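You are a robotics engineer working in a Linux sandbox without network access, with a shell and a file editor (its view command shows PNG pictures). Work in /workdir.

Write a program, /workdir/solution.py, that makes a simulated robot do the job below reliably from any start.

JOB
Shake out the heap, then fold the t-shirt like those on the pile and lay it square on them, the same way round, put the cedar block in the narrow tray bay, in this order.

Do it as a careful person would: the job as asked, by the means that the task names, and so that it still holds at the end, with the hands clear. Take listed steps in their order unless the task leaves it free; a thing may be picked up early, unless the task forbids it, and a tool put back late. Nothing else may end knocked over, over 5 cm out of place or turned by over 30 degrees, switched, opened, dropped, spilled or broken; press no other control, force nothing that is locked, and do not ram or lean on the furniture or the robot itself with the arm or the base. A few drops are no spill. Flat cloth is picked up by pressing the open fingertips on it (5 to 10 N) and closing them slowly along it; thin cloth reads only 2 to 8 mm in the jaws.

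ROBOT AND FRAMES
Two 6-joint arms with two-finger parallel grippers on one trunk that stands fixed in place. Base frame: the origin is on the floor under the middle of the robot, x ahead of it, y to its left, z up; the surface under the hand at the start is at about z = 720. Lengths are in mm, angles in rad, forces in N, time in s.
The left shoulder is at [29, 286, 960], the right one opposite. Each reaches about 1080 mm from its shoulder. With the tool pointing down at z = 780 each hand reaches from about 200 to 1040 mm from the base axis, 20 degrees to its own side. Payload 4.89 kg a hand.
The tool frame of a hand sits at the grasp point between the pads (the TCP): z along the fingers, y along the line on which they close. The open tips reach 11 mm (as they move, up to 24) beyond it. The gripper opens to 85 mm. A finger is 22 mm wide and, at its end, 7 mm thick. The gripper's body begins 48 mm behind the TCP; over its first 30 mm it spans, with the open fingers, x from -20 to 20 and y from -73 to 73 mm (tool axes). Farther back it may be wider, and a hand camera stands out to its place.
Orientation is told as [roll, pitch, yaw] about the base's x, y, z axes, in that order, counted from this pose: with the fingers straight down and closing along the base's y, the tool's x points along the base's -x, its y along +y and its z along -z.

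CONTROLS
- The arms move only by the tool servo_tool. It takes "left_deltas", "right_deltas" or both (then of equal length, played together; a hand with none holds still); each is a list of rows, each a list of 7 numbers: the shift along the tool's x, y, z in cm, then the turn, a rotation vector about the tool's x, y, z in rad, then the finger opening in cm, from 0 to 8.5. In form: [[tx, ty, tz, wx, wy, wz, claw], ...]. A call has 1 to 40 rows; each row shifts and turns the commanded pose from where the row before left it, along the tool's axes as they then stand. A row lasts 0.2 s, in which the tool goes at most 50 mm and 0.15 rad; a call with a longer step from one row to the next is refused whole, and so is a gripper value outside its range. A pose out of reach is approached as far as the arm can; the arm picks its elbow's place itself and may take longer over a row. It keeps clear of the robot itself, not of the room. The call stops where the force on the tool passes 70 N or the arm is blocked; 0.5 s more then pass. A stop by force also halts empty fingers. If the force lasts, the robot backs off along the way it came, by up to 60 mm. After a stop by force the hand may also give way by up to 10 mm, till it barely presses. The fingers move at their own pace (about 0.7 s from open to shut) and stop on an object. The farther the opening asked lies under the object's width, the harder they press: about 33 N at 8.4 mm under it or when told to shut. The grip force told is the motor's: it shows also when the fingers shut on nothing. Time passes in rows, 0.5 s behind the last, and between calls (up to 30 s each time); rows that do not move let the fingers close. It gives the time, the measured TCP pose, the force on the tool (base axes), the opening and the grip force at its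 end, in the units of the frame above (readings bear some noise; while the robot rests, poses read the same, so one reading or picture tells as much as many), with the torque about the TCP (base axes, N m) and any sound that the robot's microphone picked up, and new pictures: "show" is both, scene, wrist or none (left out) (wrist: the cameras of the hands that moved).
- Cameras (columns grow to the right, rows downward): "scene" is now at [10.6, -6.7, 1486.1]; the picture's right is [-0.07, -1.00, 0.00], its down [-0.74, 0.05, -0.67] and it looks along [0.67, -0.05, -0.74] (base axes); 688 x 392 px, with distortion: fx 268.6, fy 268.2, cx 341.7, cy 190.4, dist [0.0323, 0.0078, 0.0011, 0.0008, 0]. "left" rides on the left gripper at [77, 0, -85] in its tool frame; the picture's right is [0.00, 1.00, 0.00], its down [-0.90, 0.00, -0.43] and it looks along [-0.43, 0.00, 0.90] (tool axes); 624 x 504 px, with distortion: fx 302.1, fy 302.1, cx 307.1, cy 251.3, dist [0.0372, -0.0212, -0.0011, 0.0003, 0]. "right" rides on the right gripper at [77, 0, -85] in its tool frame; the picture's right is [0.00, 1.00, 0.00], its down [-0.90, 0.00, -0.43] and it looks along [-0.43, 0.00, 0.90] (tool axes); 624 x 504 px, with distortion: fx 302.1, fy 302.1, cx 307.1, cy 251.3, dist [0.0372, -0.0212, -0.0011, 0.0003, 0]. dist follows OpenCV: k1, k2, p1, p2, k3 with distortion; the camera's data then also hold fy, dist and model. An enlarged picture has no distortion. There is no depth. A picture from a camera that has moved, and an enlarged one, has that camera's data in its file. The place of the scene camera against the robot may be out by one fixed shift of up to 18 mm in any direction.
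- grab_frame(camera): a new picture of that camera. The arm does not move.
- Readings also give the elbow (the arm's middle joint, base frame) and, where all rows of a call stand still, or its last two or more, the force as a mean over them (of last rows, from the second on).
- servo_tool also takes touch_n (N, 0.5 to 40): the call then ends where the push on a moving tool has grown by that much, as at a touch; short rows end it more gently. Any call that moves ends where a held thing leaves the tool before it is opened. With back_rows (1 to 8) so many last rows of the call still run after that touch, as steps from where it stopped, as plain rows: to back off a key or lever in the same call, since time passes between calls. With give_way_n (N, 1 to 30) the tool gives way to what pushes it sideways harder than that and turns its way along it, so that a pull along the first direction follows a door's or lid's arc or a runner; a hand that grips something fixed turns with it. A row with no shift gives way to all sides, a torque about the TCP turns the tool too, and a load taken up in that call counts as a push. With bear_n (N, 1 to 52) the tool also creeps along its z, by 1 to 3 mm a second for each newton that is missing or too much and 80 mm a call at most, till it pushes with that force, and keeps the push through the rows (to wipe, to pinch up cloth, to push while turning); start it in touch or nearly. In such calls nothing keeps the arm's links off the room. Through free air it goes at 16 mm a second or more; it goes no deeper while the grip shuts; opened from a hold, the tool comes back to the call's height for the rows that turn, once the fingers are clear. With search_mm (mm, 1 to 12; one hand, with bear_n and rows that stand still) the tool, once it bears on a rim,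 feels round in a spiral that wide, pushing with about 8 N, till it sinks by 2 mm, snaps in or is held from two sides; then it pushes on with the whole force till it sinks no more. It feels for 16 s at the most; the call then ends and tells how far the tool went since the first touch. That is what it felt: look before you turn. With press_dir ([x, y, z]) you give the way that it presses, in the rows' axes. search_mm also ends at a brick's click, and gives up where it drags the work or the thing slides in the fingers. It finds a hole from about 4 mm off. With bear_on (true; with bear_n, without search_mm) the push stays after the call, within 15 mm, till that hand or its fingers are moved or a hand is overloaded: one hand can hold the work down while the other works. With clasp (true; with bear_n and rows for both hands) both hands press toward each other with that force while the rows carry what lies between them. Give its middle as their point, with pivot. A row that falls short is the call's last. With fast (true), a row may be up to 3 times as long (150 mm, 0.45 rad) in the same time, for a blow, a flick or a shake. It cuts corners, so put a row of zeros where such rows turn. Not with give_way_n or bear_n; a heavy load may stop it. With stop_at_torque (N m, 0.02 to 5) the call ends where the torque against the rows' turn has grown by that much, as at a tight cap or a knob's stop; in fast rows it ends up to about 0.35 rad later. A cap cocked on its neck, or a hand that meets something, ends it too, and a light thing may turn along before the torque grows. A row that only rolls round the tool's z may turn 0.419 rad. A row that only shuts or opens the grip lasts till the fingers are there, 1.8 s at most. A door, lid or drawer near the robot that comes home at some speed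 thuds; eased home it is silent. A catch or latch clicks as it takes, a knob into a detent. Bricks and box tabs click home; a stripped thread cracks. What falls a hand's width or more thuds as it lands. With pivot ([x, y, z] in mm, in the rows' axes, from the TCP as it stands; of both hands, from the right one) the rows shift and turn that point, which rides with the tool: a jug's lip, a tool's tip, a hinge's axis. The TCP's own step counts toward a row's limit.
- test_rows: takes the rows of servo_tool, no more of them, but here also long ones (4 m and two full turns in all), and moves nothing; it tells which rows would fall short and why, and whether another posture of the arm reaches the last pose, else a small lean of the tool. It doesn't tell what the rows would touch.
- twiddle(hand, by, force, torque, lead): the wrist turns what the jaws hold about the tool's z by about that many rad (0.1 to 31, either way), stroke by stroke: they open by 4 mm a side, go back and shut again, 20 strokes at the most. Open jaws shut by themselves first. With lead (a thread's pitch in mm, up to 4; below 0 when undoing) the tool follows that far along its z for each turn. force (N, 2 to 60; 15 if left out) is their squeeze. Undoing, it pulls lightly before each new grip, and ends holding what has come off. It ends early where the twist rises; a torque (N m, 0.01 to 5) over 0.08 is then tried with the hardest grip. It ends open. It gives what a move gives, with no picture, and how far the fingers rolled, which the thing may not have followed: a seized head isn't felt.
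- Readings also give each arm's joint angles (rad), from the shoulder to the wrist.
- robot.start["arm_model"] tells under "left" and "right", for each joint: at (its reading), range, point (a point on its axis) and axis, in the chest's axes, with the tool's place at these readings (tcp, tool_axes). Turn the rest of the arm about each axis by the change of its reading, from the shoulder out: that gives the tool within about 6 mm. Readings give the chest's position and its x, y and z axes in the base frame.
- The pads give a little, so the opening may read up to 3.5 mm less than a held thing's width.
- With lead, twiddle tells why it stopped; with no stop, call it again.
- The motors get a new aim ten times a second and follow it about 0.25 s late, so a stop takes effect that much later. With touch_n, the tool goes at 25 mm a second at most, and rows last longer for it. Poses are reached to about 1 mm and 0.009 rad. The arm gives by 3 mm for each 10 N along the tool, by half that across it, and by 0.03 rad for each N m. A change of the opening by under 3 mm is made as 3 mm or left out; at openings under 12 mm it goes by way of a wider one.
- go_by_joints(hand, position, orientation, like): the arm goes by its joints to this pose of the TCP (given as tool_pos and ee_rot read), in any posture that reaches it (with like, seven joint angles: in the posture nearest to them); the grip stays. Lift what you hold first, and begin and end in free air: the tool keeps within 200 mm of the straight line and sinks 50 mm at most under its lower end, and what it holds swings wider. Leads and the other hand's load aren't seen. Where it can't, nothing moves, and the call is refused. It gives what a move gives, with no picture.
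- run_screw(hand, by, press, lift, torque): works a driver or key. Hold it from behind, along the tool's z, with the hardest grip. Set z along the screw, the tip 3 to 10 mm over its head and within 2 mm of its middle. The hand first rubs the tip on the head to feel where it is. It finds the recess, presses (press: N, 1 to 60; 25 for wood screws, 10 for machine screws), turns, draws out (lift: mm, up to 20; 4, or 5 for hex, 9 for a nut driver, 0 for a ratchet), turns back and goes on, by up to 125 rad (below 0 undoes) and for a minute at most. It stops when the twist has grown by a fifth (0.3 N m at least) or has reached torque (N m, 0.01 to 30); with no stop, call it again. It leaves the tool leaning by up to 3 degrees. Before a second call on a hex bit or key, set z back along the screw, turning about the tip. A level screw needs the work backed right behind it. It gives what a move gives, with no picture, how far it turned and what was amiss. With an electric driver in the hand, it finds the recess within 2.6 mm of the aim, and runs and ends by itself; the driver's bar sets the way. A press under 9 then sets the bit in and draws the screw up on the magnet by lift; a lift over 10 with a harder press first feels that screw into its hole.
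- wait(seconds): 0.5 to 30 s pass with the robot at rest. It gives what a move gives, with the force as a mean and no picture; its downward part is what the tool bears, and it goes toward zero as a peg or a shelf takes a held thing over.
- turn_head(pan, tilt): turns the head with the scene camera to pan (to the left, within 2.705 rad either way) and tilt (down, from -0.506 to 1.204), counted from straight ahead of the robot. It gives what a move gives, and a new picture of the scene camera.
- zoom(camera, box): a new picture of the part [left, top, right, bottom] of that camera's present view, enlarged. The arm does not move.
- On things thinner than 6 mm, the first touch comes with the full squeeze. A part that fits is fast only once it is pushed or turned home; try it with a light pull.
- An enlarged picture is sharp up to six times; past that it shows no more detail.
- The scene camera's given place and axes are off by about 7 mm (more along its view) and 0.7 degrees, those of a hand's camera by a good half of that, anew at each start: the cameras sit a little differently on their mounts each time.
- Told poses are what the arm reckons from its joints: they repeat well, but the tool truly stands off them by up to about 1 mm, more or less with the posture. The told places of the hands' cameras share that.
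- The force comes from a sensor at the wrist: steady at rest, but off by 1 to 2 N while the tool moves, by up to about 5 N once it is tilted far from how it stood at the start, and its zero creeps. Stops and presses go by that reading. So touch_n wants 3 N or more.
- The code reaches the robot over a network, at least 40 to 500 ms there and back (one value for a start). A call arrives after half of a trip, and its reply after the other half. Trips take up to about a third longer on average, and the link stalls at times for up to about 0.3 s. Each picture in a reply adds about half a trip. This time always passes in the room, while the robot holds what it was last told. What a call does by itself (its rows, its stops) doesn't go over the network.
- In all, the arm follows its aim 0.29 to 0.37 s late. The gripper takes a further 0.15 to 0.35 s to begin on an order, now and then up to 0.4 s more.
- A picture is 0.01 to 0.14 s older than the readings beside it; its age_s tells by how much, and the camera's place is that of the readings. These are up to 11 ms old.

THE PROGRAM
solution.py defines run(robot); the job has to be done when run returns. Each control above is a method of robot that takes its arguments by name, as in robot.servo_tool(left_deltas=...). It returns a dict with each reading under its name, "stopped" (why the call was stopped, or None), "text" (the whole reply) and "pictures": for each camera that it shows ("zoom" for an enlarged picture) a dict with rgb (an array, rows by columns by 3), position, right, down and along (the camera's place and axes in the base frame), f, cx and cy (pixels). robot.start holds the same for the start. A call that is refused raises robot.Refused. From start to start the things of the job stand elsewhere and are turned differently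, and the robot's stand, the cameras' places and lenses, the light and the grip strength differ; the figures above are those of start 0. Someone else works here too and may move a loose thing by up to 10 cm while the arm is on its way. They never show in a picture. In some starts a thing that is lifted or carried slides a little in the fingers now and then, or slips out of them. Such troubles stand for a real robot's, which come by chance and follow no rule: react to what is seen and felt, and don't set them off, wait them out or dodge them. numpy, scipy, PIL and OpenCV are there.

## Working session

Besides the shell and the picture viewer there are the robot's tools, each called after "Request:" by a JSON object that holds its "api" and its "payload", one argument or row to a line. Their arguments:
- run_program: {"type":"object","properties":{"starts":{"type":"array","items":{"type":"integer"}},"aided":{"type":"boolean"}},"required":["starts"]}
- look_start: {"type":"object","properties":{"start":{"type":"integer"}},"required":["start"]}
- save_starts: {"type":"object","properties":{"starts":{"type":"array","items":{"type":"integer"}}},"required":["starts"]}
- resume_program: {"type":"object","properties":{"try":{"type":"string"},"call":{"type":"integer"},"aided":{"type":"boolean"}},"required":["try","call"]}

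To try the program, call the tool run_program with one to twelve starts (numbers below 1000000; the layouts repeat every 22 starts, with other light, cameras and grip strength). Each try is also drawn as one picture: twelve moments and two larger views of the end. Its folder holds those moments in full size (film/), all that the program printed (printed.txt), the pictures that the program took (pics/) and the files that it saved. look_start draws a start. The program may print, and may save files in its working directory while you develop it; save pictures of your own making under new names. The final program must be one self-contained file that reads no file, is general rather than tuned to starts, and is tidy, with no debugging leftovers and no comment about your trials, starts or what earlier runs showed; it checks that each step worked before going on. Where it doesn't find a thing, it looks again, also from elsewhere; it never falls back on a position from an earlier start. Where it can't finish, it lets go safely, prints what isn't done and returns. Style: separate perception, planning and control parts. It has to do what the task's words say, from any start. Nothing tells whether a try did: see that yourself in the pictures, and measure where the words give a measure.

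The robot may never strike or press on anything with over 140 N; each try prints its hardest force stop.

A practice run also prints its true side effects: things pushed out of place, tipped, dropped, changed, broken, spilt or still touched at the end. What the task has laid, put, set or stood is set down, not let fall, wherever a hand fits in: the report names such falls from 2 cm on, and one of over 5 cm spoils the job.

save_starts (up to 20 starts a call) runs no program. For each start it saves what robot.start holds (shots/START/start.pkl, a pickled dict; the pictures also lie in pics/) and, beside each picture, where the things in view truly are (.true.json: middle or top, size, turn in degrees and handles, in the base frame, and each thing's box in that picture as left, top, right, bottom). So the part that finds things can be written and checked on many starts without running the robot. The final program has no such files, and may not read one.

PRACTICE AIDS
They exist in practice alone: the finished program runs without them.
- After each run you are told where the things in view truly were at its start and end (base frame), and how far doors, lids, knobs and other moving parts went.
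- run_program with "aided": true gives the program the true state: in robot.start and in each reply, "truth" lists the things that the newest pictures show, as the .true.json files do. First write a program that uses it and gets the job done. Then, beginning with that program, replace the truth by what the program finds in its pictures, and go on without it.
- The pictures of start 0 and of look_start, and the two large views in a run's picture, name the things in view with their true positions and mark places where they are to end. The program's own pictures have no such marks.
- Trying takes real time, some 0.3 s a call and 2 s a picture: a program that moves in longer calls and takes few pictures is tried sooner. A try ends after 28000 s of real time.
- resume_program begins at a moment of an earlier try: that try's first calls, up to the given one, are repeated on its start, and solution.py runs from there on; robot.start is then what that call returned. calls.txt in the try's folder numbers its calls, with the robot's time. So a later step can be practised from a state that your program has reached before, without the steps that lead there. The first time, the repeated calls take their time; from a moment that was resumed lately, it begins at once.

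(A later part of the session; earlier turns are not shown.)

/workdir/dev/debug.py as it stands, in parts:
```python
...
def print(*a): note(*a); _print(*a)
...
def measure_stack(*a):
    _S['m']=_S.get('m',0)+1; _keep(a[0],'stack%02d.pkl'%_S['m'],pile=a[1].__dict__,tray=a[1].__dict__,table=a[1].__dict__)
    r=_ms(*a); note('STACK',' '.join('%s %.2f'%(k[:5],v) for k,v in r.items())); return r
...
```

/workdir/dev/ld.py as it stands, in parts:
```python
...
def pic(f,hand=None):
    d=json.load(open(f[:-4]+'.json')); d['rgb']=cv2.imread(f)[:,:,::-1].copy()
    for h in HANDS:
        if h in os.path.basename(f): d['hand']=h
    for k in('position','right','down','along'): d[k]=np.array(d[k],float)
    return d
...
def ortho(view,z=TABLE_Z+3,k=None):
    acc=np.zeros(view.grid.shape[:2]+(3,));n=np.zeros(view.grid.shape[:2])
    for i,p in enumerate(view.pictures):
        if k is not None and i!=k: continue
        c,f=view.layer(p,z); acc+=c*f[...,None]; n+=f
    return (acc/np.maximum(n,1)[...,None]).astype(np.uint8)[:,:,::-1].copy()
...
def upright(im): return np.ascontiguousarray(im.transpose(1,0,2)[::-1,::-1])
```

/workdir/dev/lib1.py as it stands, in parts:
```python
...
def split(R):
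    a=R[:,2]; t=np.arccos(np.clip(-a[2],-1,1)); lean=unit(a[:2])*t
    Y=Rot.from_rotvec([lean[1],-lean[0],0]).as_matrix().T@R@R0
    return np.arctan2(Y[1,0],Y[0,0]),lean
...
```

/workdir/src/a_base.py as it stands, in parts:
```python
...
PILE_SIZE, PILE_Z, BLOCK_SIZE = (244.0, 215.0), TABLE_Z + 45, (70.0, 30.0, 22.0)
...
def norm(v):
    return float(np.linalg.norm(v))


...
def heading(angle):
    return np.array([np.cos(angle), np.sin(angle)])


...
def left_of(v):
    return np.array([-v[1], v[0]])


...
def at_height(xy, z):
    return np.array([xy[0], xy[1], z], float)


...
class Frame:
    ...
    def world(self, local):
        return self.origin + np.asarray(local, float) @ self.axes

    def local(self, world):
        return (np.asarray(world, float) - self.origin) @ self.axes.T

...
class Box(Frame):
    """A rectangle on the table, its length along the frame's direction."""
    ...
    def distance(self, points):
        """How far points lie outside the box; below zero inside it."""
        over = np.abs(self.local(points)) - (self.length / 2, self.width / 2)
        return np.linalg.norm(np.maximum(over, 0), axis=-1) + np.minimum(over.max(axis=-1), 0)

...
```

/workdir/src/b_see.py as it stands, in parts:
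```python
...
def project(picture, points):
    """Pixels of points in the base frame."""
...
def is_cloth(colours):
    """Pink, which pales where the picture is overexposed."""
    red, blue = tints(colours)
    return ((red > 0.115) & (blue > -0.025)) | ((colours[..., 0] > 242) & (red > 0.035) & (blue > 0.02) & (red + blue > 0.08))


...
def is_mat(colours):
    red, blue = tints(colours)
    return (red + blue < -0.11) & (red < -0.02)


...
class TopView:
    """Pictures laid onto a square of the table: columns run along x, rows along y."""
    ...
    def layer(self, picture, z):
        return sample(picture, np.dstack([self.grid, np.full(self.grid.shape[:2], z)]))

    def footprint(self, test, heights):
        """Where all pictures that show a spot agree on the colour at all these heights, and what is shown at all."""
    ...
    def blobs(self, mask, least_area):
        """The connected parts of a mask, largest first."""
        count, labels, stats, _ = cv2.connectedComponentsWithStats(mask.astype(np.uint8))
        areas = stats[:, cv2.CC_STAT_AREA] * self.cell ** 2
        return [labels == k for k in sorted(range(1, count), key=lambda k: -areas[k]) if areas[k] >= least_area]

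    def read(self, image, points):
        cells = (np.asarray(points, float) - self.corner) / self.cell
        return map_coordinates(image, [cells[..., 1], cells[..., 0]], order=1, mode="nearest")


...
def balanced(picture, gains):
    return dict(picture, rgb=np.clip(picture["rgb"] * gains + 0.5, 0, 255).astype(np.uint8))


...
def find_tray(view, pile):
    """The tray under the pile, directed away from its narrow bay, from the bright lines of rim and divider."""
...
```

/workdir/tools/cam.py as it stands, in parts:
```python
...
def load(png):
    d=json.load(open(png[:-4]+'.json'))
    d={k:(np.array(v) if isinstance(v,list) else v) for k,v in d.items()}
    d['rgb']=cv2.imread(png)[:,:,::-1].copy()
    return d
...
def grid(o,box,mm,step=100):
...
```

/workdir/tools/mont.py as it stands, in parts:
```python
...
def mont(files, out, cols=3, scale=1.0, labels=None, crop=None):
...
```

Request:
{"api": "run_program", "payload": {
  "starts": [131,113,58,68,70,71,72,73,74,75,76,78],
  "aided": false
}}

```text
start 131: the program ran to its end; ended at 2152 s after 816 calls; force stops 0; side effects: none; picture: runs/025_start131/film.png
truly, at the start (base frame, mm): pink t-shirt middle [592.0, -673.0, 755.0], its own corners (two of the hem, then the upper outer ends) [[538.0, -613.0, 722.0], [605.0, -654.0, 721.0], [534.0, -755.0, 721.0], [601.0, -579.0, 723.0]], the middle of its top edge [621.0, -776.0, 722.0], 17% lying open; cedar block middle [731.0, -97.0, 731.0], turned -117.0 degrees; folded pink t-shirt middle [301.0, -801.0, 755.0], turned -140.0 degrees; white clothes tray middle [282.0, -784.0, 728.0], turned -141.0 degrees; folded black t-shirt middle [298.0, -812.0, 734.0], turned -142.0 degrees
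truly, at the end (base frame, mm): pink t-shirt middle [289.0, -804.0, 781.0], its own corners (two of the hem, then the upper outer ends) [[413.0, -801.0, 767.0], [317.0, -894.0, 769.0], [243.0, -865.0, 775.0], [290.0, -784.0, 772.0]], the middle of its top edge [361.0, -911.0, 762.0], 28% lying open; cedar block middle [159.0, -701.0, 735.0], turned -141.0 degrees; folded pink t-shirt middle [299.0, -800.0, 755.0], turned -140.0 degrees; folded black t-shirt middle [297.0, -811.0, 734.0], turned -141.0 degrees; white clothes tray middle [281.0, -784.0, 728.0], turned -141.0 degrees
spreading goes on after: the shirt hangs the wrong way round
this attempt at the shirt ends: it does not lie neatly on the pile (sticking out)
spreading goes on after: the shirt hangs the wrong way round
spreading goes on after: the shirt hangs the wrong way round
this attempt at the shirt ends: the shirt could not be spread flat

start 113: the program ran to its end; ended at 1011 s after 406 calls; force stops 0; side effects: none; picture: runs/025_start113/film.png
truly, at the start (base frame, mm): pink t-shirt middle [795.0, 129.0, 755.0], its own corners (two of the hem, then the upper outer ends) [[800.0, 210.0, 722.0], [818.0, 134.0, 721.0], [697.0, 112.0, 721.0], [868.0, 190.0, 723.0]], the middle of its top edge [742.0, 38.0, 721.0], 17% lying open; cedar block middle [642.0, 394.0, 731.0], turned -75.0 degrees; narrow tray bay top [681.0, -364.0, 724.0], turned -66.0 degrees; folded pink t-shirt middle [834.0, -292.0, 755.0], turned -66.0 degrees; white clothes tray middle [812.0, -306.0, 728.0], turned -66.0 degrees; folded black t-shirt middle [842.0, -293.0, 734.0], turned -67.0 degrees
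truly, at the end (base frame, mm): pink t-shirt middle [827.0, -289.0, 781.0], its own corners (two of the hem, then the upper outer ends) [[901.0, -198.0, 770.0], [932.0, -301.0, 768.0], [883.0, -292.0, 775.0], [821.0, -246.0, 776.0]], the middle of its top edge [938.0, -232.0, 768.0], 27% lying open; cedar block middle [683.0, -355.0, 735.0], turned -66.0 degrees; narrow tray bay top [679.0, -359.0, 724.0], turned -66.0 degrees

start 58: the program ran to its end; ended at 572 s after 226 calls; force stops 0; side effects: none; picture: runs/025_start58/film.png
truly, at the start (base frame, mm): pink t-shirt middle [745.0, 79.0, 755.0], its own corners (two of the hem, then the upper outer ends) [[750.0, 160.0, 722.0], [768.0, 84.0, 721.0], [647.0, 62.0, 721.0], [818.0, 140.0, 723.0]], the middle of its top edge [692.0, -12.0, 721.0], 17% lying open; cedar block middle [601.0, 344.0, 731.0], turned -99.0 degrees; narrow tray bay top [611.0, -368.0, 724.0], turned -97.0 degrees; folded pink t-shirt middle [779.0, -385.0, 755.0], turned -96.0 degrees; white clothes tray middle [754.0, -385.0, 728.0], turned -97.0 degrees; folded black t-shirt middle [785.0, -395.0, 734.0], turned -98.0 degrees
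truly, at the end (base frame, mm): pink t-shirt middle [770.0, -383.0, 783.0], its own corners (two of the hem, then the upper outer ends) [[867.0, -316.0, 768.0], [848.0, -444.0, 767.0], [776.0, -449.0, 782.0], [807.0, -340.0, 786.0]], the middle of its top edge [896.0, -397.0, 767.0], 27% lying open; cedar block middle [612.0, -369.0, 735.0], turned -96.0 degrees; narrow tray bay top [613.0, -369.0, 724.0], turned -96.0 degrees; folded pink t-shirt middle [781.0, -383.0, 755.0], turned -96.0 degrees; white clothes tray middle [756.0, -384.0, 728.0], turned -96.0 degrees
the block is tried again after: stopped in row 9 (right hand): the held thing left the tool; the commanded pose is now the measured one
the block is tried again after: stopped in row 6 (right hand): the held thing left the tool; the commanded pose is now the measured one

start 68: the program ran to its end; ended at 339 s after 160 calls; force stops 0; side effects: none; picture: runs/025_start68/film.png
truly, at the start (base frame, mm): pink t-shirt middle [775.0, 147.0, 755.0], its own corners (two of the hem, then the upper outer ends) [[770.0, 66.0, 722.0], [752.0, 142.0, 721.0], [873.0, 164.0, 721.0], [702.0, 86.0, 723.0]], the middle of its top edge [828.0, 238.0, 721.0], 17% lying open; cedar block middle [645.0, 402.0, 731.0], turned -89.0 degrees; narrow tray bay top [649.0, -405.0, 724.0], turned -91.0 degrees; folded pink t-shirt middle [818.0, -404.0, 755.0], turned -90.0 degrees; white clothes tray middle [793.0, -407.0, 728.0], turned -91.0 degrees; folded black t-shirt middle [824.0, -408.0, 734.0], turned -92.0 degrees
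truly, at the end (base frame, mm): pink t-shirt middle [807.0, -413.0, 779.0], its own corners (two of the hem, then the upper outer ends) [[909.0, -331.0, 769.0], [886.0, -465.0, 775.0], [858.0, -472.0, 777.0], [822.0, -374.0, 776.0]], the middle of its top edge [940.0, -418.0, 762.0], 28% lying open; cedar block middle [646.0, -411.0, 735.0], turned -92.0 degrees; narrow tray bay top [648.0, -409.0, 724.0], turned -92.0 degrees

start 70: the program ran to its end; ended at 324 s after 149 calls; force stops 0; side effects: none; picture: runs/025_start70/film.png
truly, at the start (base frame, mm): pink t-shirt middle [656.0, 15.0, 755.0], its own corners (two of the hem, then the upper outer ends) [[710.0, -45.0, 722.0], [644.0, -4.0, 721.0], [714.0, 97.0, 721.0], [648.0, -79.0, 723.0]], the middle of its top edge [629.0, 117.0, 721.0], 17% lying open; cedar block middle [392.0, 63.0, 731.0], turned -57.0 degrees; narrow tray bay top [934.0, -423.0, 724.0], turned -56.0 degrees
truly, at the end (base frame, mm): pink t-shirt middle [1066.0, -319.0, 782.0], its own corners (two of the hem, then the upper outer ends) [[1107.0, -206.0, 771.0], [1161.0, -321.0, 775.0], [1115.0, -359.0, 784.0], [1051.0, -272.0, 788.0]], the middle of its top edge [1161.0, -235.0, 764.0], 28% lying open; cedar block middle [935.0, -416.0, 735.0], turned -56.0 degrees; narrow tray bay top [935.0, -419.0, 724.0], turned -55.0 degrees

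start 71: the program ran to its end; ended at 771 s after 314 calls; force stops 0; side effects: none; picture: runs/025_start71/film.png
truly, at the start (base frame, mm): pink t-shirt middle [645.0, 79.0, 755.0], its own corners (two of the hem, then the upper outer ends) [[650.0, 160.0, 722.0], [668.0, 84.0, 721.0], [547.0, 62.0, 721.0], [718.0, 140.0, 723.0]], the middle of its top edge [592.0, -12.0, 721.0], 17% lying open; cedar block middle [503.0, 328.0, 731.0], turned -110.0 degrees; narrow tray bay top [505.0, -324.0, 724.0], turned -112.0 degrees; folded pink t-shirt middle [663.0, -384.0, 755.0], turned -112.0 degrees; white clothes tray middle [638.0, -378.0, 728.0], turned -112.0 degrees; folded black t-shirt middle [667.0, -390.0, 734.0], turned -113.0 degrees
truly, at the end (base frame, mm): pink t-shirt middle [657.0, -376.0, 782.0], its own corners (two of the hem, then the upper outer ends) [[758.0, -369.0, 773.0], [713.0, -471.0, 775.0], [690.0, -391.0, 779.0], [682.0, -328.0, 781.0]], the middle of its top edge [771.0, -416.0, 767.0], 26% lying open; cedar block middle [507.0, -322.0, 735.0], turned -113.0 degrees; narrow tray bay top [507.0, -322.0, 724.0], turned -113.0 degrees; folded pink t-shirt middle [664.0, -384.0, 755.0], turned -112.0 degrees; white clothes tray middle [639.0, -378.0, 728.0], turned -113.0 degrees; folded black t-shirt middle [669.0, -389.0, 734.0], turned -113.0 degrees
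this attempt at the shirt ends: it does not lie neatly on the pile (creases)

start 72: the program ran to its end; ended at 466 s after 207 calls; force stops 0; side effects: none; picture: runs/025_start72/film.png
truly, at the start (base frame, mm): pink t-shirt middle [683.0, 88.0, 755.0], its own corners (two of the hem, then the upper outer ends) [[629.0, 148.0, 722.0], [696.0, 107.0, 721.0], [625.0, 6.0, 721.0], [692.0, 182.0, 723.0]], the middle of its top edge [710.0, -14.0, 721.0], 17% lying open; cedar block middle [422.0, 153.0, 731.0], turned -31.0 degrees; narrow tray bay top [905.0, -363.0, 724.0], turned -40.0 degrees
truly, at the end (base frame, mm): pink t-shirt middle [1005.0, -236.0, 781.0], its own corners (two of the hem, then the upper outer ends) [[1012.0, -116.0, 767.0], [1101.0, -215.0, 767.0], [1028.0, -185.0, 782.0], [1026.0, -237.0, 775.0]], the middle of its top edge [1077.0, -133.0, 765.0], 26% lying open; cedar block middle [904.0, -357.0, 735.0], turned -39.0 degrees; narrow tray bay top [903.0, -360.0, 724.0], turned -40.0 degrees

start 73: the program ran to its end; ended at 1054 s after 454 calls; force stops 0; side effects: none; picture: runs/025_start73/film.png
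truly, at the start (base frame, mm): pink t-shirt middle [873.0, -202.0, 755.0], its own corners (two of the hem, then the upper outer ends) [[793.0, -195.0, 722.0], [869.0, -179.0, 721.0], [886.0, -301.0, 721.0], [815.0, -127.0, 723.0]], the middle of its top edge [964.0, -257.0, 722.0], 17% lying open; cedar block middle [538.0, 309.0, 731.0], turned -67.0 degrees; narrow tray bay top [537.0, -489.0, 724.0], turned -93.0 degrees; folded pink t-shirt middle [706.0, -494.0, 755.0], turned -92.0 degrees; folded black t-shirt middle [712.0, -501.0, 734.0], turned -94.0 degrees; white clothes tray middle [681.0, -496.0, 728.0], turned -93.0 degrees
truly, at the end (base frame, mm): pink t-shirt middle [694.0, -498.0, 781.0], its own corners (two of the hem, then the upper outer ends) [[791.0, -443.0, 771.0], [781.0, -556.0, 768.0], [711.0, -551.0, 782.0], [734.0, -452.0, 780.0]], the middle of its top edge [826.0, -501.0, 765.0], 27% lying open; cedar block middle [537.0, -491.0, 735.0], turned -93.0 degrees; narrow tray bay top [537.0, -491.0, 724.0], turned -93.0 degrees; folded pink t-shirt middle [705.0, -495.0, 755.0], turned -92.0 degrees; white clothes tray middle [680.0, -498.0, 728.0], turned -93.0 degrees; folded black t-shirt middle [712.0, -501.0, 734.0], turned -93.0 degrees
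this attempt at the shirt ends: it does not lie neatly on the pile (sticking out)
this attempt at the shirt ends: it does not lie neatly on the pile (sticking out)

start 74: the program ran to its end; ended at 516 s after 234 calls; force stops 0; side effects: none; picture: runs/025_start74/film.png
truly, at the start (base frame, mm): pink t-shirt middle [745.0, 79.0, 755.0], its own corners (two of the hem, then the upper outer ends) [[750.0, 160.0, 722.0], [768.0, 84.0, 721.0], [647.0, 62.0, 721.0], [818.0, 140.0, 723.0]], the middle of its top edge [692.0, -12.0, 721.0], 17% lying open; cedar block middle [616.0, 349.0, 731.0], turned -87.0 degrees; narrow tray bay top [586.0, -313.0, 724.0], turned -98.0 degrees; folded pink t-shirt middle [754.0, -332.0, 755.0], turned -97.0 degrees; white clothes tray middle [728.0, -332.0, 728.0], turned -98.0 degrees; folded black t-shirt middle [759.0, -342.0, 734.0], turned -98.0 degrees
truly, at the end (base frame, mm): pink t-shirt middle [749.0, -333.0, 781.0], its own corners (two of the hem, then the upper outer ends) [[866.0, -264.0, 768.0], [823.0, -410.0, 772.0], [770.0, -380.0, 784.0], [772.0, -296.0, 792.0]], the middle of its top edge [861.0, -333.0, 768.0], 27% lying open; cedar block middle [590.0, -311.0, 735.0], turned -98.0 degrees; narrow tray bay top [589.0, -312.0, 724.0], turned -98.0 degrees; folded pink t-shirt middle [754.0, -331.0, 755.0], turned -96.0 degrees; white clothes tray middle [731.0, -332.0, 728.0], turned -98.0 degrees; folded black t-shirt middle [760.0, -341.0, 734.0], turned -98.0 degrees

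start 75: the program ran to its end; ended at 1103 s after 470 calls; force stops 0; side effects: none; picture: runs/025_start75/film.png
truly, at the start (base frame, mm): pink t-shirt middle [725.0, 97.0, 755.0], its own corners (two of the hem, then the upper outer ends) [[720.0, 16.0, 722.0], [702.0, 92.0, 721.0], [823.0, 114.0, 721.0], [652.0, 36.0, 723.0]], the middle of its top edge [778.0, 188.0, 721.0], 17% lying open; cedar block middle [584.0, 314.0, 731.0], turned -57.0 degrees; narrow tray bay top [608.0, -334.0, 724.0], turned -89.0 degrees; folded pink t-shirt middle [776.0, -329.0, 755.0], turned -89.0 degrees; white clothes tray middle [751.0, -332.0, 728.0], turned -89.0 degrees; folded black t-shirt middle [784.0, -332.0, 734.0], turned -90.0 degrees
truly, at the end (base frame, mm): pink t-shirt middle [775.0, -327.0, 782.0], its own corners (two of the hem, then the upper outer ends) [[852.0, -226.0, 769.0], [844.0, -394.0, 767.0], [823.0, -365.0, 791.0], [798.0, -336.0, 781.0]], the middle of its top edge [902.0, -313.0, 762.0], 30% lying open; cedar block middle [610.0, -333.0, 735.0], turned -89.0 degrees; narrow tray bay top [609.0, -333.0, 724.0], turned -89.0 degrees; folded pink t-shirt middle [778.0, -326.0, 755.0], turned -88.0 degrees; white clothes tray middle [753.0, -330.0, 728.0], turned -89.0 degrees; folded black t-shirt middle [786.0, -329.0, 734.0], turned -89.0 degrees
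this attempt at the shirt ends: it does not lie neatly on the pile (sticking out)
this attempt at the shirt ends: it does not lie neatly on the pile (sticking out)

start 76: the program ran to its end; ended at 376 s after 174 calls; force stops 0; side effects: none; picture: runs/025_start76/film.png
truly, at the start (base frame, mm): pink t-shirt middle [725.0, 97.0, 755.0], its own corners (two of the hem, then the upper outer ends) [[720.0, 16.0, 722.0], [702.0, 92.0, 721.0], [823.0, 114.0, 721.0], [652.0, 36.0, 723.0]], the middle of its top edge [778.0, 188.0, 721.0], 17% lying open; cedar block middle [579.0, 345.0, 731.0], turned -55.0 degrees; narrow tray bay top [604.0, -338.0, 724.0], turned -95.0 degrees; folded pink t-shirt middle [772.0, -350.0, 755.0], turned -95.0 degrees; white clothes tray middle [747.0, -351.0, 728.0], turned -95.0 degrees; folded black t-shirt middle [778.0, -358.0, 734.0], turned -96.0 degrees
truly, at the end (base frame, mm): pink t-shirt middle [773.0, -355.0, 781.0], its own corners (two of the hem, then the upper outer ends) [[878.0, -278.0, 772.0], [853.0, -425.0, 775.0], [783.0, -410.0, 774.0], [802.0, -324.0, 772.0]], the middle of its top edge [896.0, -356.0, 762.0], 27% lying open; cedar block middle [606.0, -340.0, 735.0], turned -96.0 degrees; narrow tray bay top [604.0, -339.0, 724.0], turned -96.0 degrees; folded pink t-shirt middle [773.0, -353.0, 755.0], turned -95.0 degrees; white clothes tray middle [747.0, -354.0, 728.0], turned -96.0 degrees; folded black t-shirt middle [779.0, -362.0, 734.0], turned -97.0 degrees
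the block is tried again after: stopped in row 16 (right hand): the held thing left the tool; the commanded pose is now the measured one

start 78: the program ran to its end; ended at 1012 s after 406 calls; force stops 0; side effects: none; picture: runs/025_start78/film.png
truly, at the start (base frame, mm): pink t-shirt middle [775.0, -114.0, 755.0], its own corners (two of the hem, then the upper outer ends) [[694.0, -109.0, 722.0], [771.0, -91.0, 721.0], [790.0, -213.0, 721.0], [715.0, -40.0, 723.0]], the middle of its top edge [867.0, -167.0, 722.0], 17% lying open; cedar block middle [443.0, 393.0, 731.0], turned -99.0 degrees; narrow tray bay top [443.0, -394.0, 724.0], turned -88.0 degrees; folded pink t-shirt middle [612.0, -383.0, 755.0], turned -87.0 degrees; folded black t-shirt middle [622.0, -385.0, 734.0], turned -88.0 degrees; white clothes tray middle [587.0, -388.0, 728.0], turned -88.0 degrees
truly, at the end (base frame, mm): pink t-shirt middle [600.0, -382.0, 781.0], its own corners (two of the hem, then the upper outer ends) [[692.0, -312.0, 775.0], [692.0, -451.0, 772.0], [613.0, -438.0, 784.0], [604.0, -364.0, 771.0]], the middle of its top edge [722.0, -369.0, 767.0], 26% lying open; cedar block middle [441.0, -392.0, 735.0], turned -89.0 degrees; narrow tray bay top [443.0, -393.0, 724.0], turned -89.0 degrees; folded pink t-shirt middle [611.0, -384.0, 755.0], turned -87.0 degrees; white clothes tray middle [586.0, -389.0, 728.0], turned -89.0 degrees; folded black t-shirt middle [620.0, -386.0, 734.0], turned -89.0 degrees
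this attempt at the shirt ends: it does not lie neatly on the pile (size)
```

```bash
cd /workdir; cp solution.py dev/solution_025.py; rm -rf dev/src_025; cp -r src dev/src_025; python3 dev/ends.py 025 4 131:170,-694,-141 113:679,-359,-66 58:613,-369,-96 68:648,-409,-92 70:935,-419,-55 71:507,-322,-113 72:903,-360,-40 73:537,-491,-93 74:589,-312,-98 75:609,-333,-89 76:604,-339,-96 78:443,-393,-89
```

```text
(no output)
```

View /workdir/v/l.png

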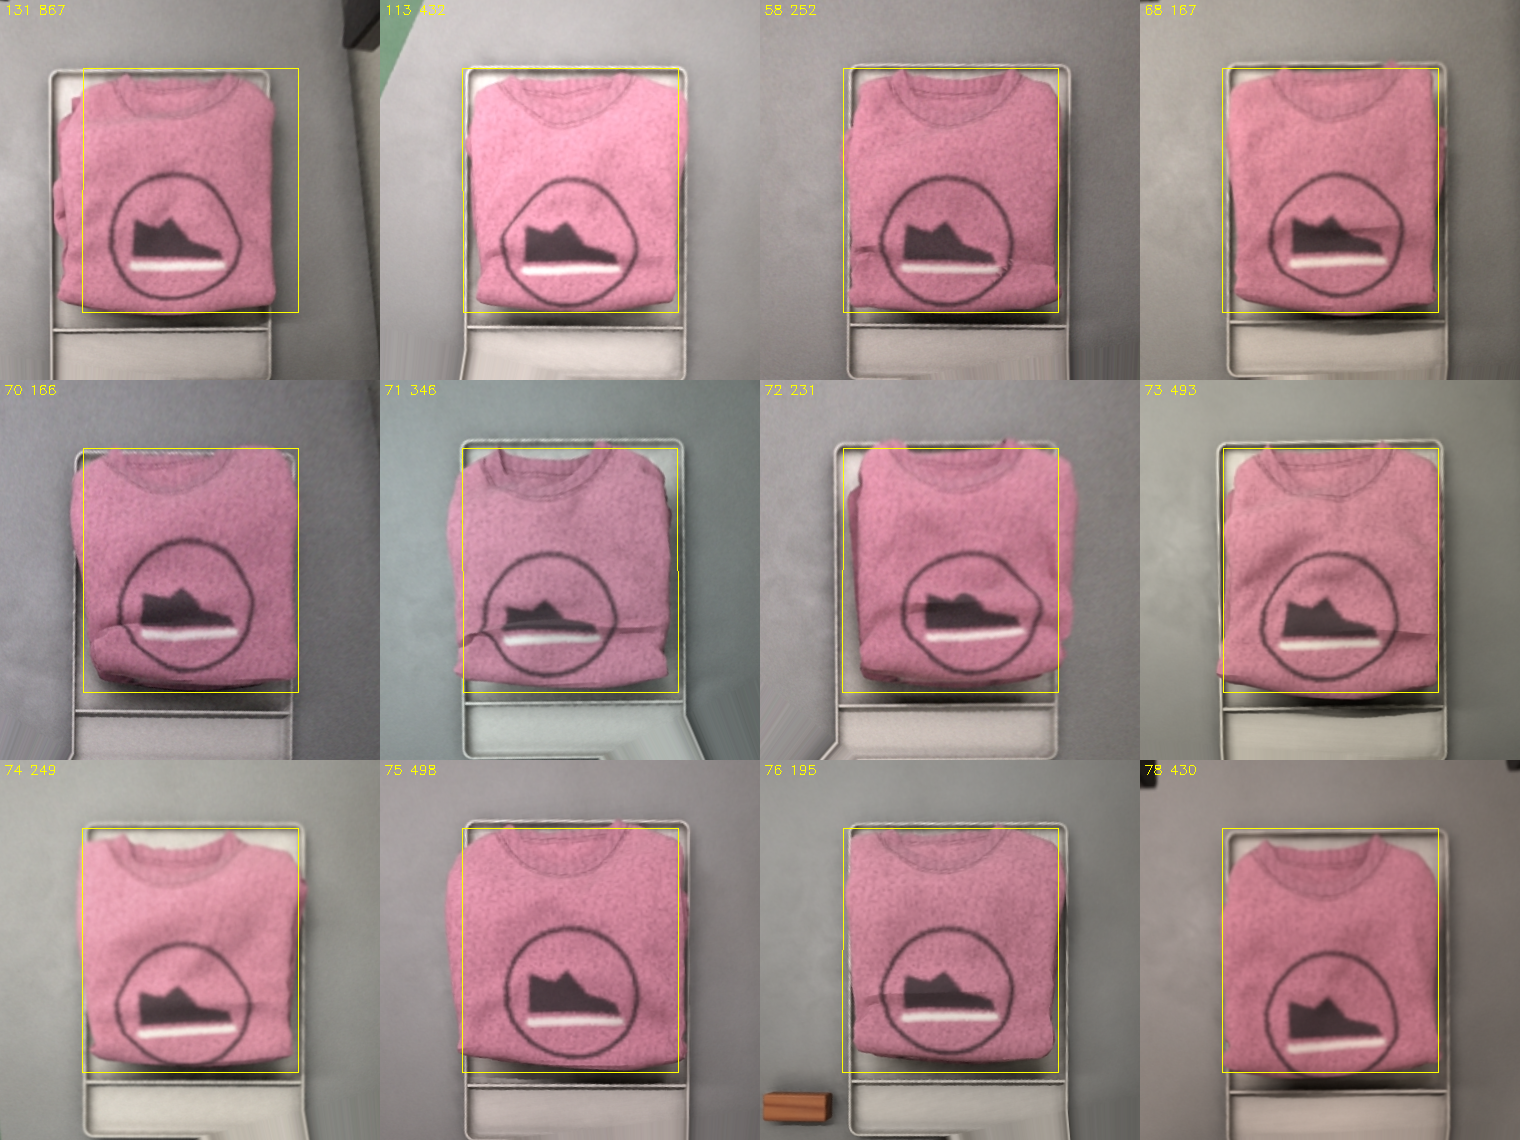

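```bash
cd /workdir; cat dev/ld.py; cat > dev/final.py <<'E'
# usage: final.py RUN start:bayx,bayy,turn ...  measures of the shirt on the pile in the last overhead picture
exec(open('dev/ld.py').read())
import json
from PIL import Image
for a in sys.argv[2:]:
    s,k=a.split(':'); bx,by,t=map(float,k.split(',')); ang=np.radians(t+90)
    pile=Box(np.array([bx,by])+168*heading(ang)+4*left_of(heading(ang)),ang,244,215)
    best=None
    for j in sorted(glob.glob(f'runs/{sys.argv[1]}_start{s}/pics/*_right.json')):
        c=json.load(open(j)); p={k:(np.array(v) if isinstance(v,list) else v) for k,v in c.items()}
        p.setdefault('f',p.get('fx'))
        if p['position'][2]>1100 and norm(p['position'][:2]-pile.origin)<260:
            u=project(p,at_height(pile.origin,780))
            if abs(u[0]-307)<70 and u[1]<260: best=p;name=j
    best['rgb']=np.array(Image.open(name[:-4]+'png').convert('RGB'))
    view=TopView([best],pile.origin,340,1.0)
    col=view.layer(best,PILE_Z+15)[0]
    bare=(np.abs(pile.distance(view.grid)-70)<15)&(pile.local(view.grid)[...,0]>-60)&~is_mat(col)&~is_cloth(col)
    g=np.median(col[bare][:,:1]/np.maximum(col[bare].astype(float),1),axis=0)
    view=TopView([balanced(best,g)],pile.origin,340,1.0)
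    tray=find_tray(view,pile)
    if tray: pile=Box(tray.world((25,4)),tray.angle,244,215)
    f=measure_stack(view,pile)
    print(s,'edges %.0f size %.0f out %.0f print %.0f creases %.0f'%(f['edges']*25,f['size']*25,f['sticking out']*15,f['print']*28,f['creases']*200))
E
python3 dev/final.py 025 131:191,-673,-141 113:679,-359,-66 58:613,-369,-96 68:648,-409,-92 70:935,-419,-55 71:507,-322,-113 72:903,-360,-40 73:537,-491,-93 74:589,-312,-98 75:609,-333,-89 76:604,-339,-96 78:443,-393,-89; tail -3 runs/025_start131/printed.txt
```

```text
import sys,pickle,json,time,glob,os
exec(''.join(open(f'/workdir/src/{n}.py').read() for n in('a_base','b_see','c_plan','d_ctrl','e_job')))
sys.path.insert(0,'/workdir/tools'); from mont import mont
def pic(f,hand=None):
    d=json.load(open(f[:-4]+'.json')); d['rgb']=cv2.imread(f)[:,:,::-1].copy()
    for h in HANDS:
        if h in os.path.basename(f): d['hand']=h
    for k in('position','right','down','along'): d[k]=np.array(d[k],float)
    return d
def truth(s):
    return {t['name']:t for c in('scene','left','right') for t in json.load(open(f'/workdir/shots/{s%22}/pics/000_{c}.true.json'))['things']}
def look(f):
    r=pickle.load(open(f,'rb'))
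    for p in r['pics']: p['rgb']=cv2.imdecode(p['rgb'],1)[:,:,::-1].copy()
    r['table']=Box(**r['table']); r['tray']=Box(**r['tray'])
    r['view']=TopView(r['pics'],r['centre'],r['reach'])
    return r
def ortho(view,z=TABLE_Z+3,k=None):
    acc=np.zeros(view.grid.shape[:2]+(3,));n=np.zeros(view.grid.shape[:2])
    for i,p in enumerate(view.pictures):
        if k is not None and i!=k: continue
        c,f=view.layer(p,z); acc+=c*f[...,None]; n+=f
    return (acc/np.maximum(n,1)[...,None]).astype(np.uint8)[:,:,::-1].copy()
def poly(im,view,pts,col,closed=True):
    cv2.polylines(im,[np.round((np.asarray(pts)-view.corner)/view.cell*16).astype(np.int32)],closed,col,1,cv2.LINE_AA,4)
def upright(im): return np.ascontiguousarray(im.transpose(1,0,2)[::-1,::-1])
131 edges 10 size 6 out 7 print 22 creases 22
113 edges 4 size 9 out 7 print 9 creases 3
58 edges 3 size 3 out 9 print 8 creases 2
68 edges 7 size 6 out 8 print 11 creases 16
70 edges 11 size 10 out 8 print 16 creases 1
71 edges 9 size 5 out 6 print 15 creases 13
72 edges 15 size 11 out 7 print 20 creases 51
73 edges 11 size 8 out 4 print 11 creases 38
74 edges 11 size 14 out 10 print 4 creases 1
75 edges 19 size 23 out 5 print 16 creases 2
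76 edges 6 size 10 out 6 print 15 creases 1
78 edges 5 size 6 out 4 print 4 creases 5
spreading goes on after: the shirt hangs the wrong way round
spreading goes on after: the shirt hangs the wrong way round
this attempt at the shirt ends: the shirt could not be spread flat
```

View /workdir/runs/025_start131/film.png

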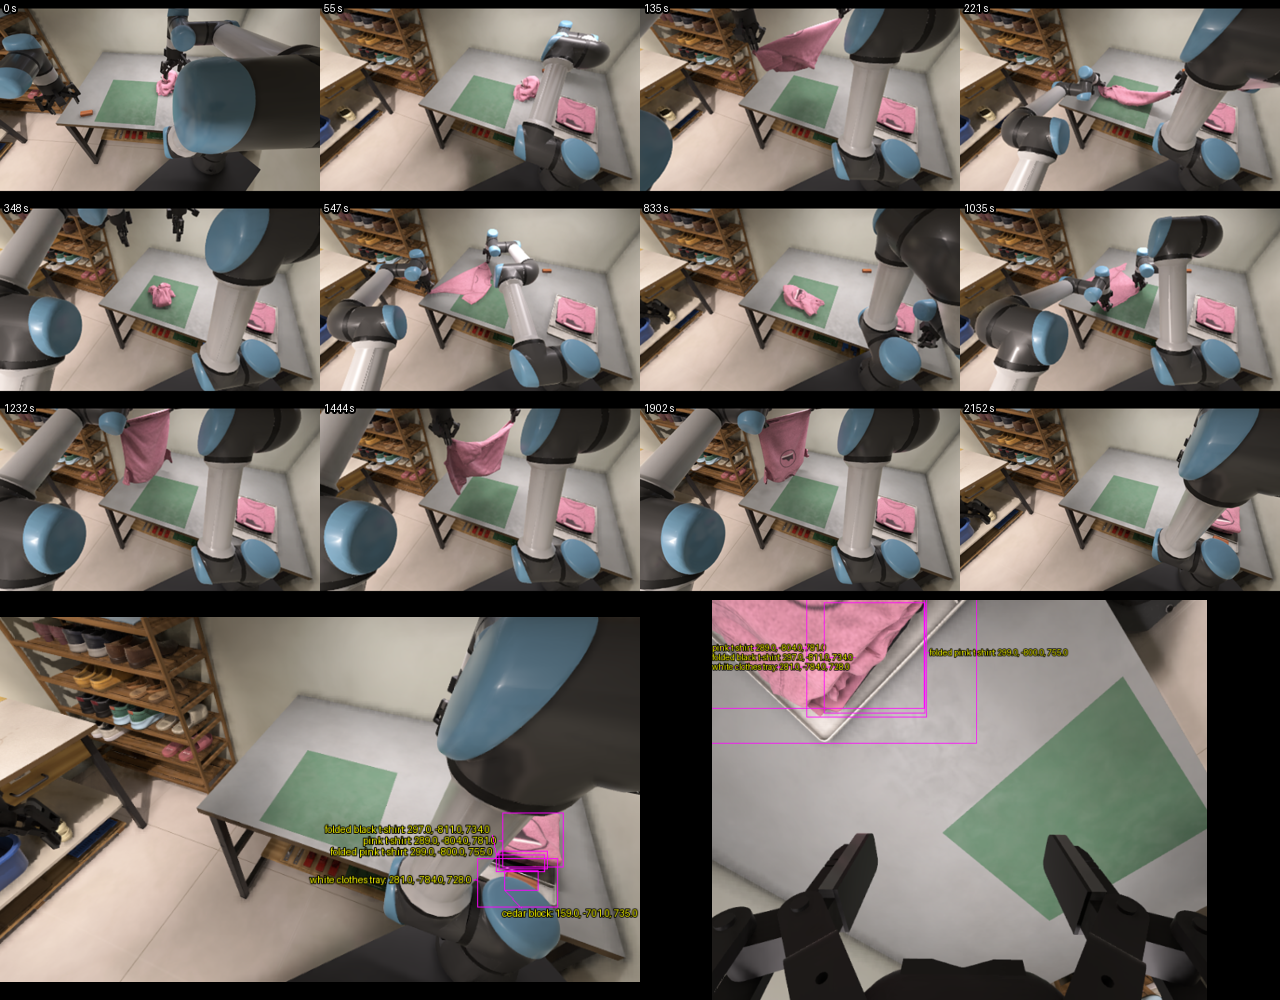

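```bash
cd /workdir; cat dev/seq.py | head -40; for s in 73 75 78 71 131; do echo $s; ls runs/025_start$s/pics | grep png | tr '\n' ' ' | sed 's/.png//g' | cut -c1-1500; echo; done; head -5 runs/025_start73/calls.txt
```

```text
# usage: seq.py cols radius scale run_start:n,n ...   looks with fits and pinches drawn
exec(open('dev/ld.py').read())
import re
ims=[];labs=[]; R=float(sys.argv[2]); px=float(sys.argv[3])
for a in sys.argv[4:]:
    d,ks=a.split(':'); D=f'runs/{d.replace("_","_start")}'; log=open(D+'/log.txt').read()
    for k in map(int,ks.split(',')):
        r=look(f'{D}/look{k:02d}.pkl'); c=find_cloth(r['view'],r['table'],r['tray'])
        v=TopView(r['pics'],c.centre if c else r['centre'],R,2*R/px); im=ortho(v,k=0 if len(r['pics'])==1 else None)
        def dot(q,col,rad=3,t=1): cv2.circle(im,tuple(((np.array(q[:2])-v.corner)/v.cell).astype(int).tolist()),rad,col,t)
        part=log.split(f'look{k} ')[1].split('  look')[0]
        for x,y in re.findall(r'\[(-?[\d.]+), (-?[\d.]+)\], [\d.]+\)',part.split('pinch')[1].split('\n')[0] if 'pinch' in part else ''): dot((float(x),float(y)),(0,255,0),6)
        t=r['truth']
        if t and 'own_corners' in t:
            for i,q in enumerate(t['own_corners']): dot(q,(255,0,0) if i<2 else (0,200,255),3,-1)
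            dot(t['neck'],(255,255,255),3,-1)
        ims.append(upright(im)); labs.append(f"{d}:{k} a{c and round(c.area/1000)}")
mont(ims,'v/l.png',int(sys.argv[1]),1.0,labs)
73
000_left 000_right 000_scene 002_left 003_right 006_left 007_right 009_left 010_right 013_right 014_scene 017_left 018_right 029_left 044_right 061_left 062_right 072_scene 073_zoom 080_left 081_right 091_scene 092_zoom 098_left 099_right 109_left 110_right 121_left 122_right 133_left 134_right 136_right 147_right 159_right 177_right 180_left 181_right 190_left 202_right 215_left 216_right 229_left 230_right 239_scene 240_zoom 245_left 246_right 256_left 257_right 267_left 268_right 277_left 278_right 280_right 290_right 301_right 318_right 320_left 321_right 330_right 341_left 354_left 355_right 365_left 378_left 379_right 388_right 401_left 402_right 415_left 416_right 424_scene 425_zoom 430_left 431_right 440_left 441_right 451_left 452_right 461_left 462_right 464_right 474_right 483_right 493_right 495_right 497_right 506_right 

75
000_left 000_right 000_scene 002_left 003_right 006_left 007_right 009_left 010_right 013_right 014_scene 017_left 018_right 029_right 045_left 061_left 062_right 079_left 080_right 089_scene 090_zoom 096_left 097_right 108_left 109_right 121_left 122_right 133_left 134_right 136_right 147_right 158_right 176_right 178_left 179_right 193_right 205_left 219_left 220_right 234_left 235_right 244_scene 245_zoom 250_left 251_right 261_left 262_right 272_left 273_right 282_left 283_right 285_right 295_right 306_right 323_right 325_left 326_right 335_right 347_left 359_left 360_right 370_right 383_left 384_right 397_left 398_right 406_scene 407_zoom 412_left 413_right 421_scene 422_zoom 427_left 428_right 434_left 435_right 445_left 446_right 456_left 457_right 467_left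 468_right 470_right 479_right 489_right 498_right 500_left 502_left 512_right 514_right 523_right 

78
000_left 000_right 000_scene 002_left 003_right 006_left 007_right 009_left 010_right 013_right 014_scene 017_left 018_right 030_left 044_right 060_left 061_right 078_left 079_right 091_right 105_left 106_right 121_left 122_right 131_scene 132_zoom 138_left 139_right 149_scene 150_zoom 156_left 157_right 167_left 168_right 178_left 179_right 189_left 190_right 192_right 202_right 214_right 231_right 234_left 235_right 244_right 255_left 269_left 270_right 280_right 293_left 294_right 305_right 318_left 319_right 332_left 333_right 341_scene 342_zoom 347_left 348_right 358_scene 359_zoom 364_left 365_right 375_left 376_right 385_left 386_right 399_left 400_right 402_right 411_right 421_right 430_right 433_left 435_left 444_right 446_right 455_right 

71
000_left 000_right 000_scene 002_left 003_right 006_left 007_right 009_left 010_right 013_right 014_scene 017_left 018_right 029_right 044_left 061_left 062_right 078_left 079_right 089_scene 090_zoom 096_left 097_right 107_scene 108_zoom 114_left 115_right 125_left 126_right 137_left 138_right 147_left 148_right 150_right 161_right 171_right 189_right 191_left 192_right 201_right 214_left 227_left 228_right 238_right 251_left 252_right 266_left 267_right 276_scene 277_zoom 282_left 283_right 293_left 294_right 303_left 304_right 314_left 315_right 317_right 327_right 337_right 346_right 348_right 350_right 360_right 

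131
000_left 000_right 000_scene 002_scene 004_right 007_left 008_right 011_left 012_right 014_right 015_scene 018_right 020_right 032_right 035_right 038_right 049_left 066_right 081_left 082_right 098_left 099_right 110_left 125_left 126_right 137_left 150_left 151_right 160_scene 161_zoom 170_left 171_right 180_left 192_right 205_left 206_right 216_left 230_left 231_right 241_left 255_left 256_right 269_left 270_right 278_scene 279_zoom 284_left 285_right 295_left 296_right 305_left 306_right 316_left 317_right 327_left 328_right 330_right 340_right 350_right 367_right 369_left 370_right 379_left 392_left 393_right 403_left 415_left 416_right 426_left 438_left 439_right 448_scene 449_zoom 457_left 458_right 466_left 479_right 491_left 492_right 502_left 514_left 515_right 524_scene 525_zoom 533_left 534_right 542_left 554_right 566_left 567_right 576_left 590_left 591_right 600_left 613_left 614_right 623_left 637_left 638_right 647_left 659_left 660_right 673_left 674_right 683_left 695_left 696_right 706_left 718_left 719_right 733_left 734_right 744_left 757_left 758_right 772_left 773_right 781_scene 782_zoom 787_left 788_right 795_left 796_right 805_left 806_right 815_left 816_right 826_left 827_right 836_left 837_right 839_right 848_right 857_right 867_right 869_right 871_right 880_right 

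1 3.5 s servo_tool
2 3.5 s grab_frame
3 3.6 s grab_frame
4 6.8 s servo_tool
5 6.8 s grab_frame
```

```bash
cd /workdir; cat > dev/stages.py <<'E'
# usage: stages.py RUN start:flatL,half,strip,packet,pile ... raw stages from clean runs (numbers of the first picture of each look)
exec(open('dev/ld.py').read())
ims=[];labs=[]
for a in sys.argv[2:]:
    s,ks=a.split(':'); D=f'runs/{sys.argv[1]}_start{s}/pics'
    ks=list(map(int,ks.split(',')))
    for n,k in enumerate(ks):
        f=glob.glob(f'{D}/{k:03d}_*t.png')[0]; p=pic(f); p.setdefault('f',p.get('fx'))
        z=780 if n==len(ks)-1 else 725
        d=p['along']*1.0-0.25*p['down']; c=(p['position']+d*(z-p['position'][2])/d[2])[:2]
        v=TopView([p],c,500,2.0); m=v.blobs(binary_fill_holes(v.footprint(is_cloth,[z])[0]),8000)
        cs=[v.grid[x].mean(0) for x in m]; c=min(cs,key=lambda q:norm(q-c)) if cs else c
        R=290 if n<len(ks)-2 else 180
        v=TopView([p],c,R,2*R/300)
        ims.append(upright(ortho(v,z))[:300,:300]); labs.append(f'{s}:{k}')
mont(ims,'v/l.png',len(ks),1.0,labs)
E
python3 dev/stages.py 025 73:98,109,121,133,159 73:245,256,267,277,301 75:96,108,121,133,158 75:250,261,272,282,306 78:156,167,178,189,214
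```

```text
(no output)
```

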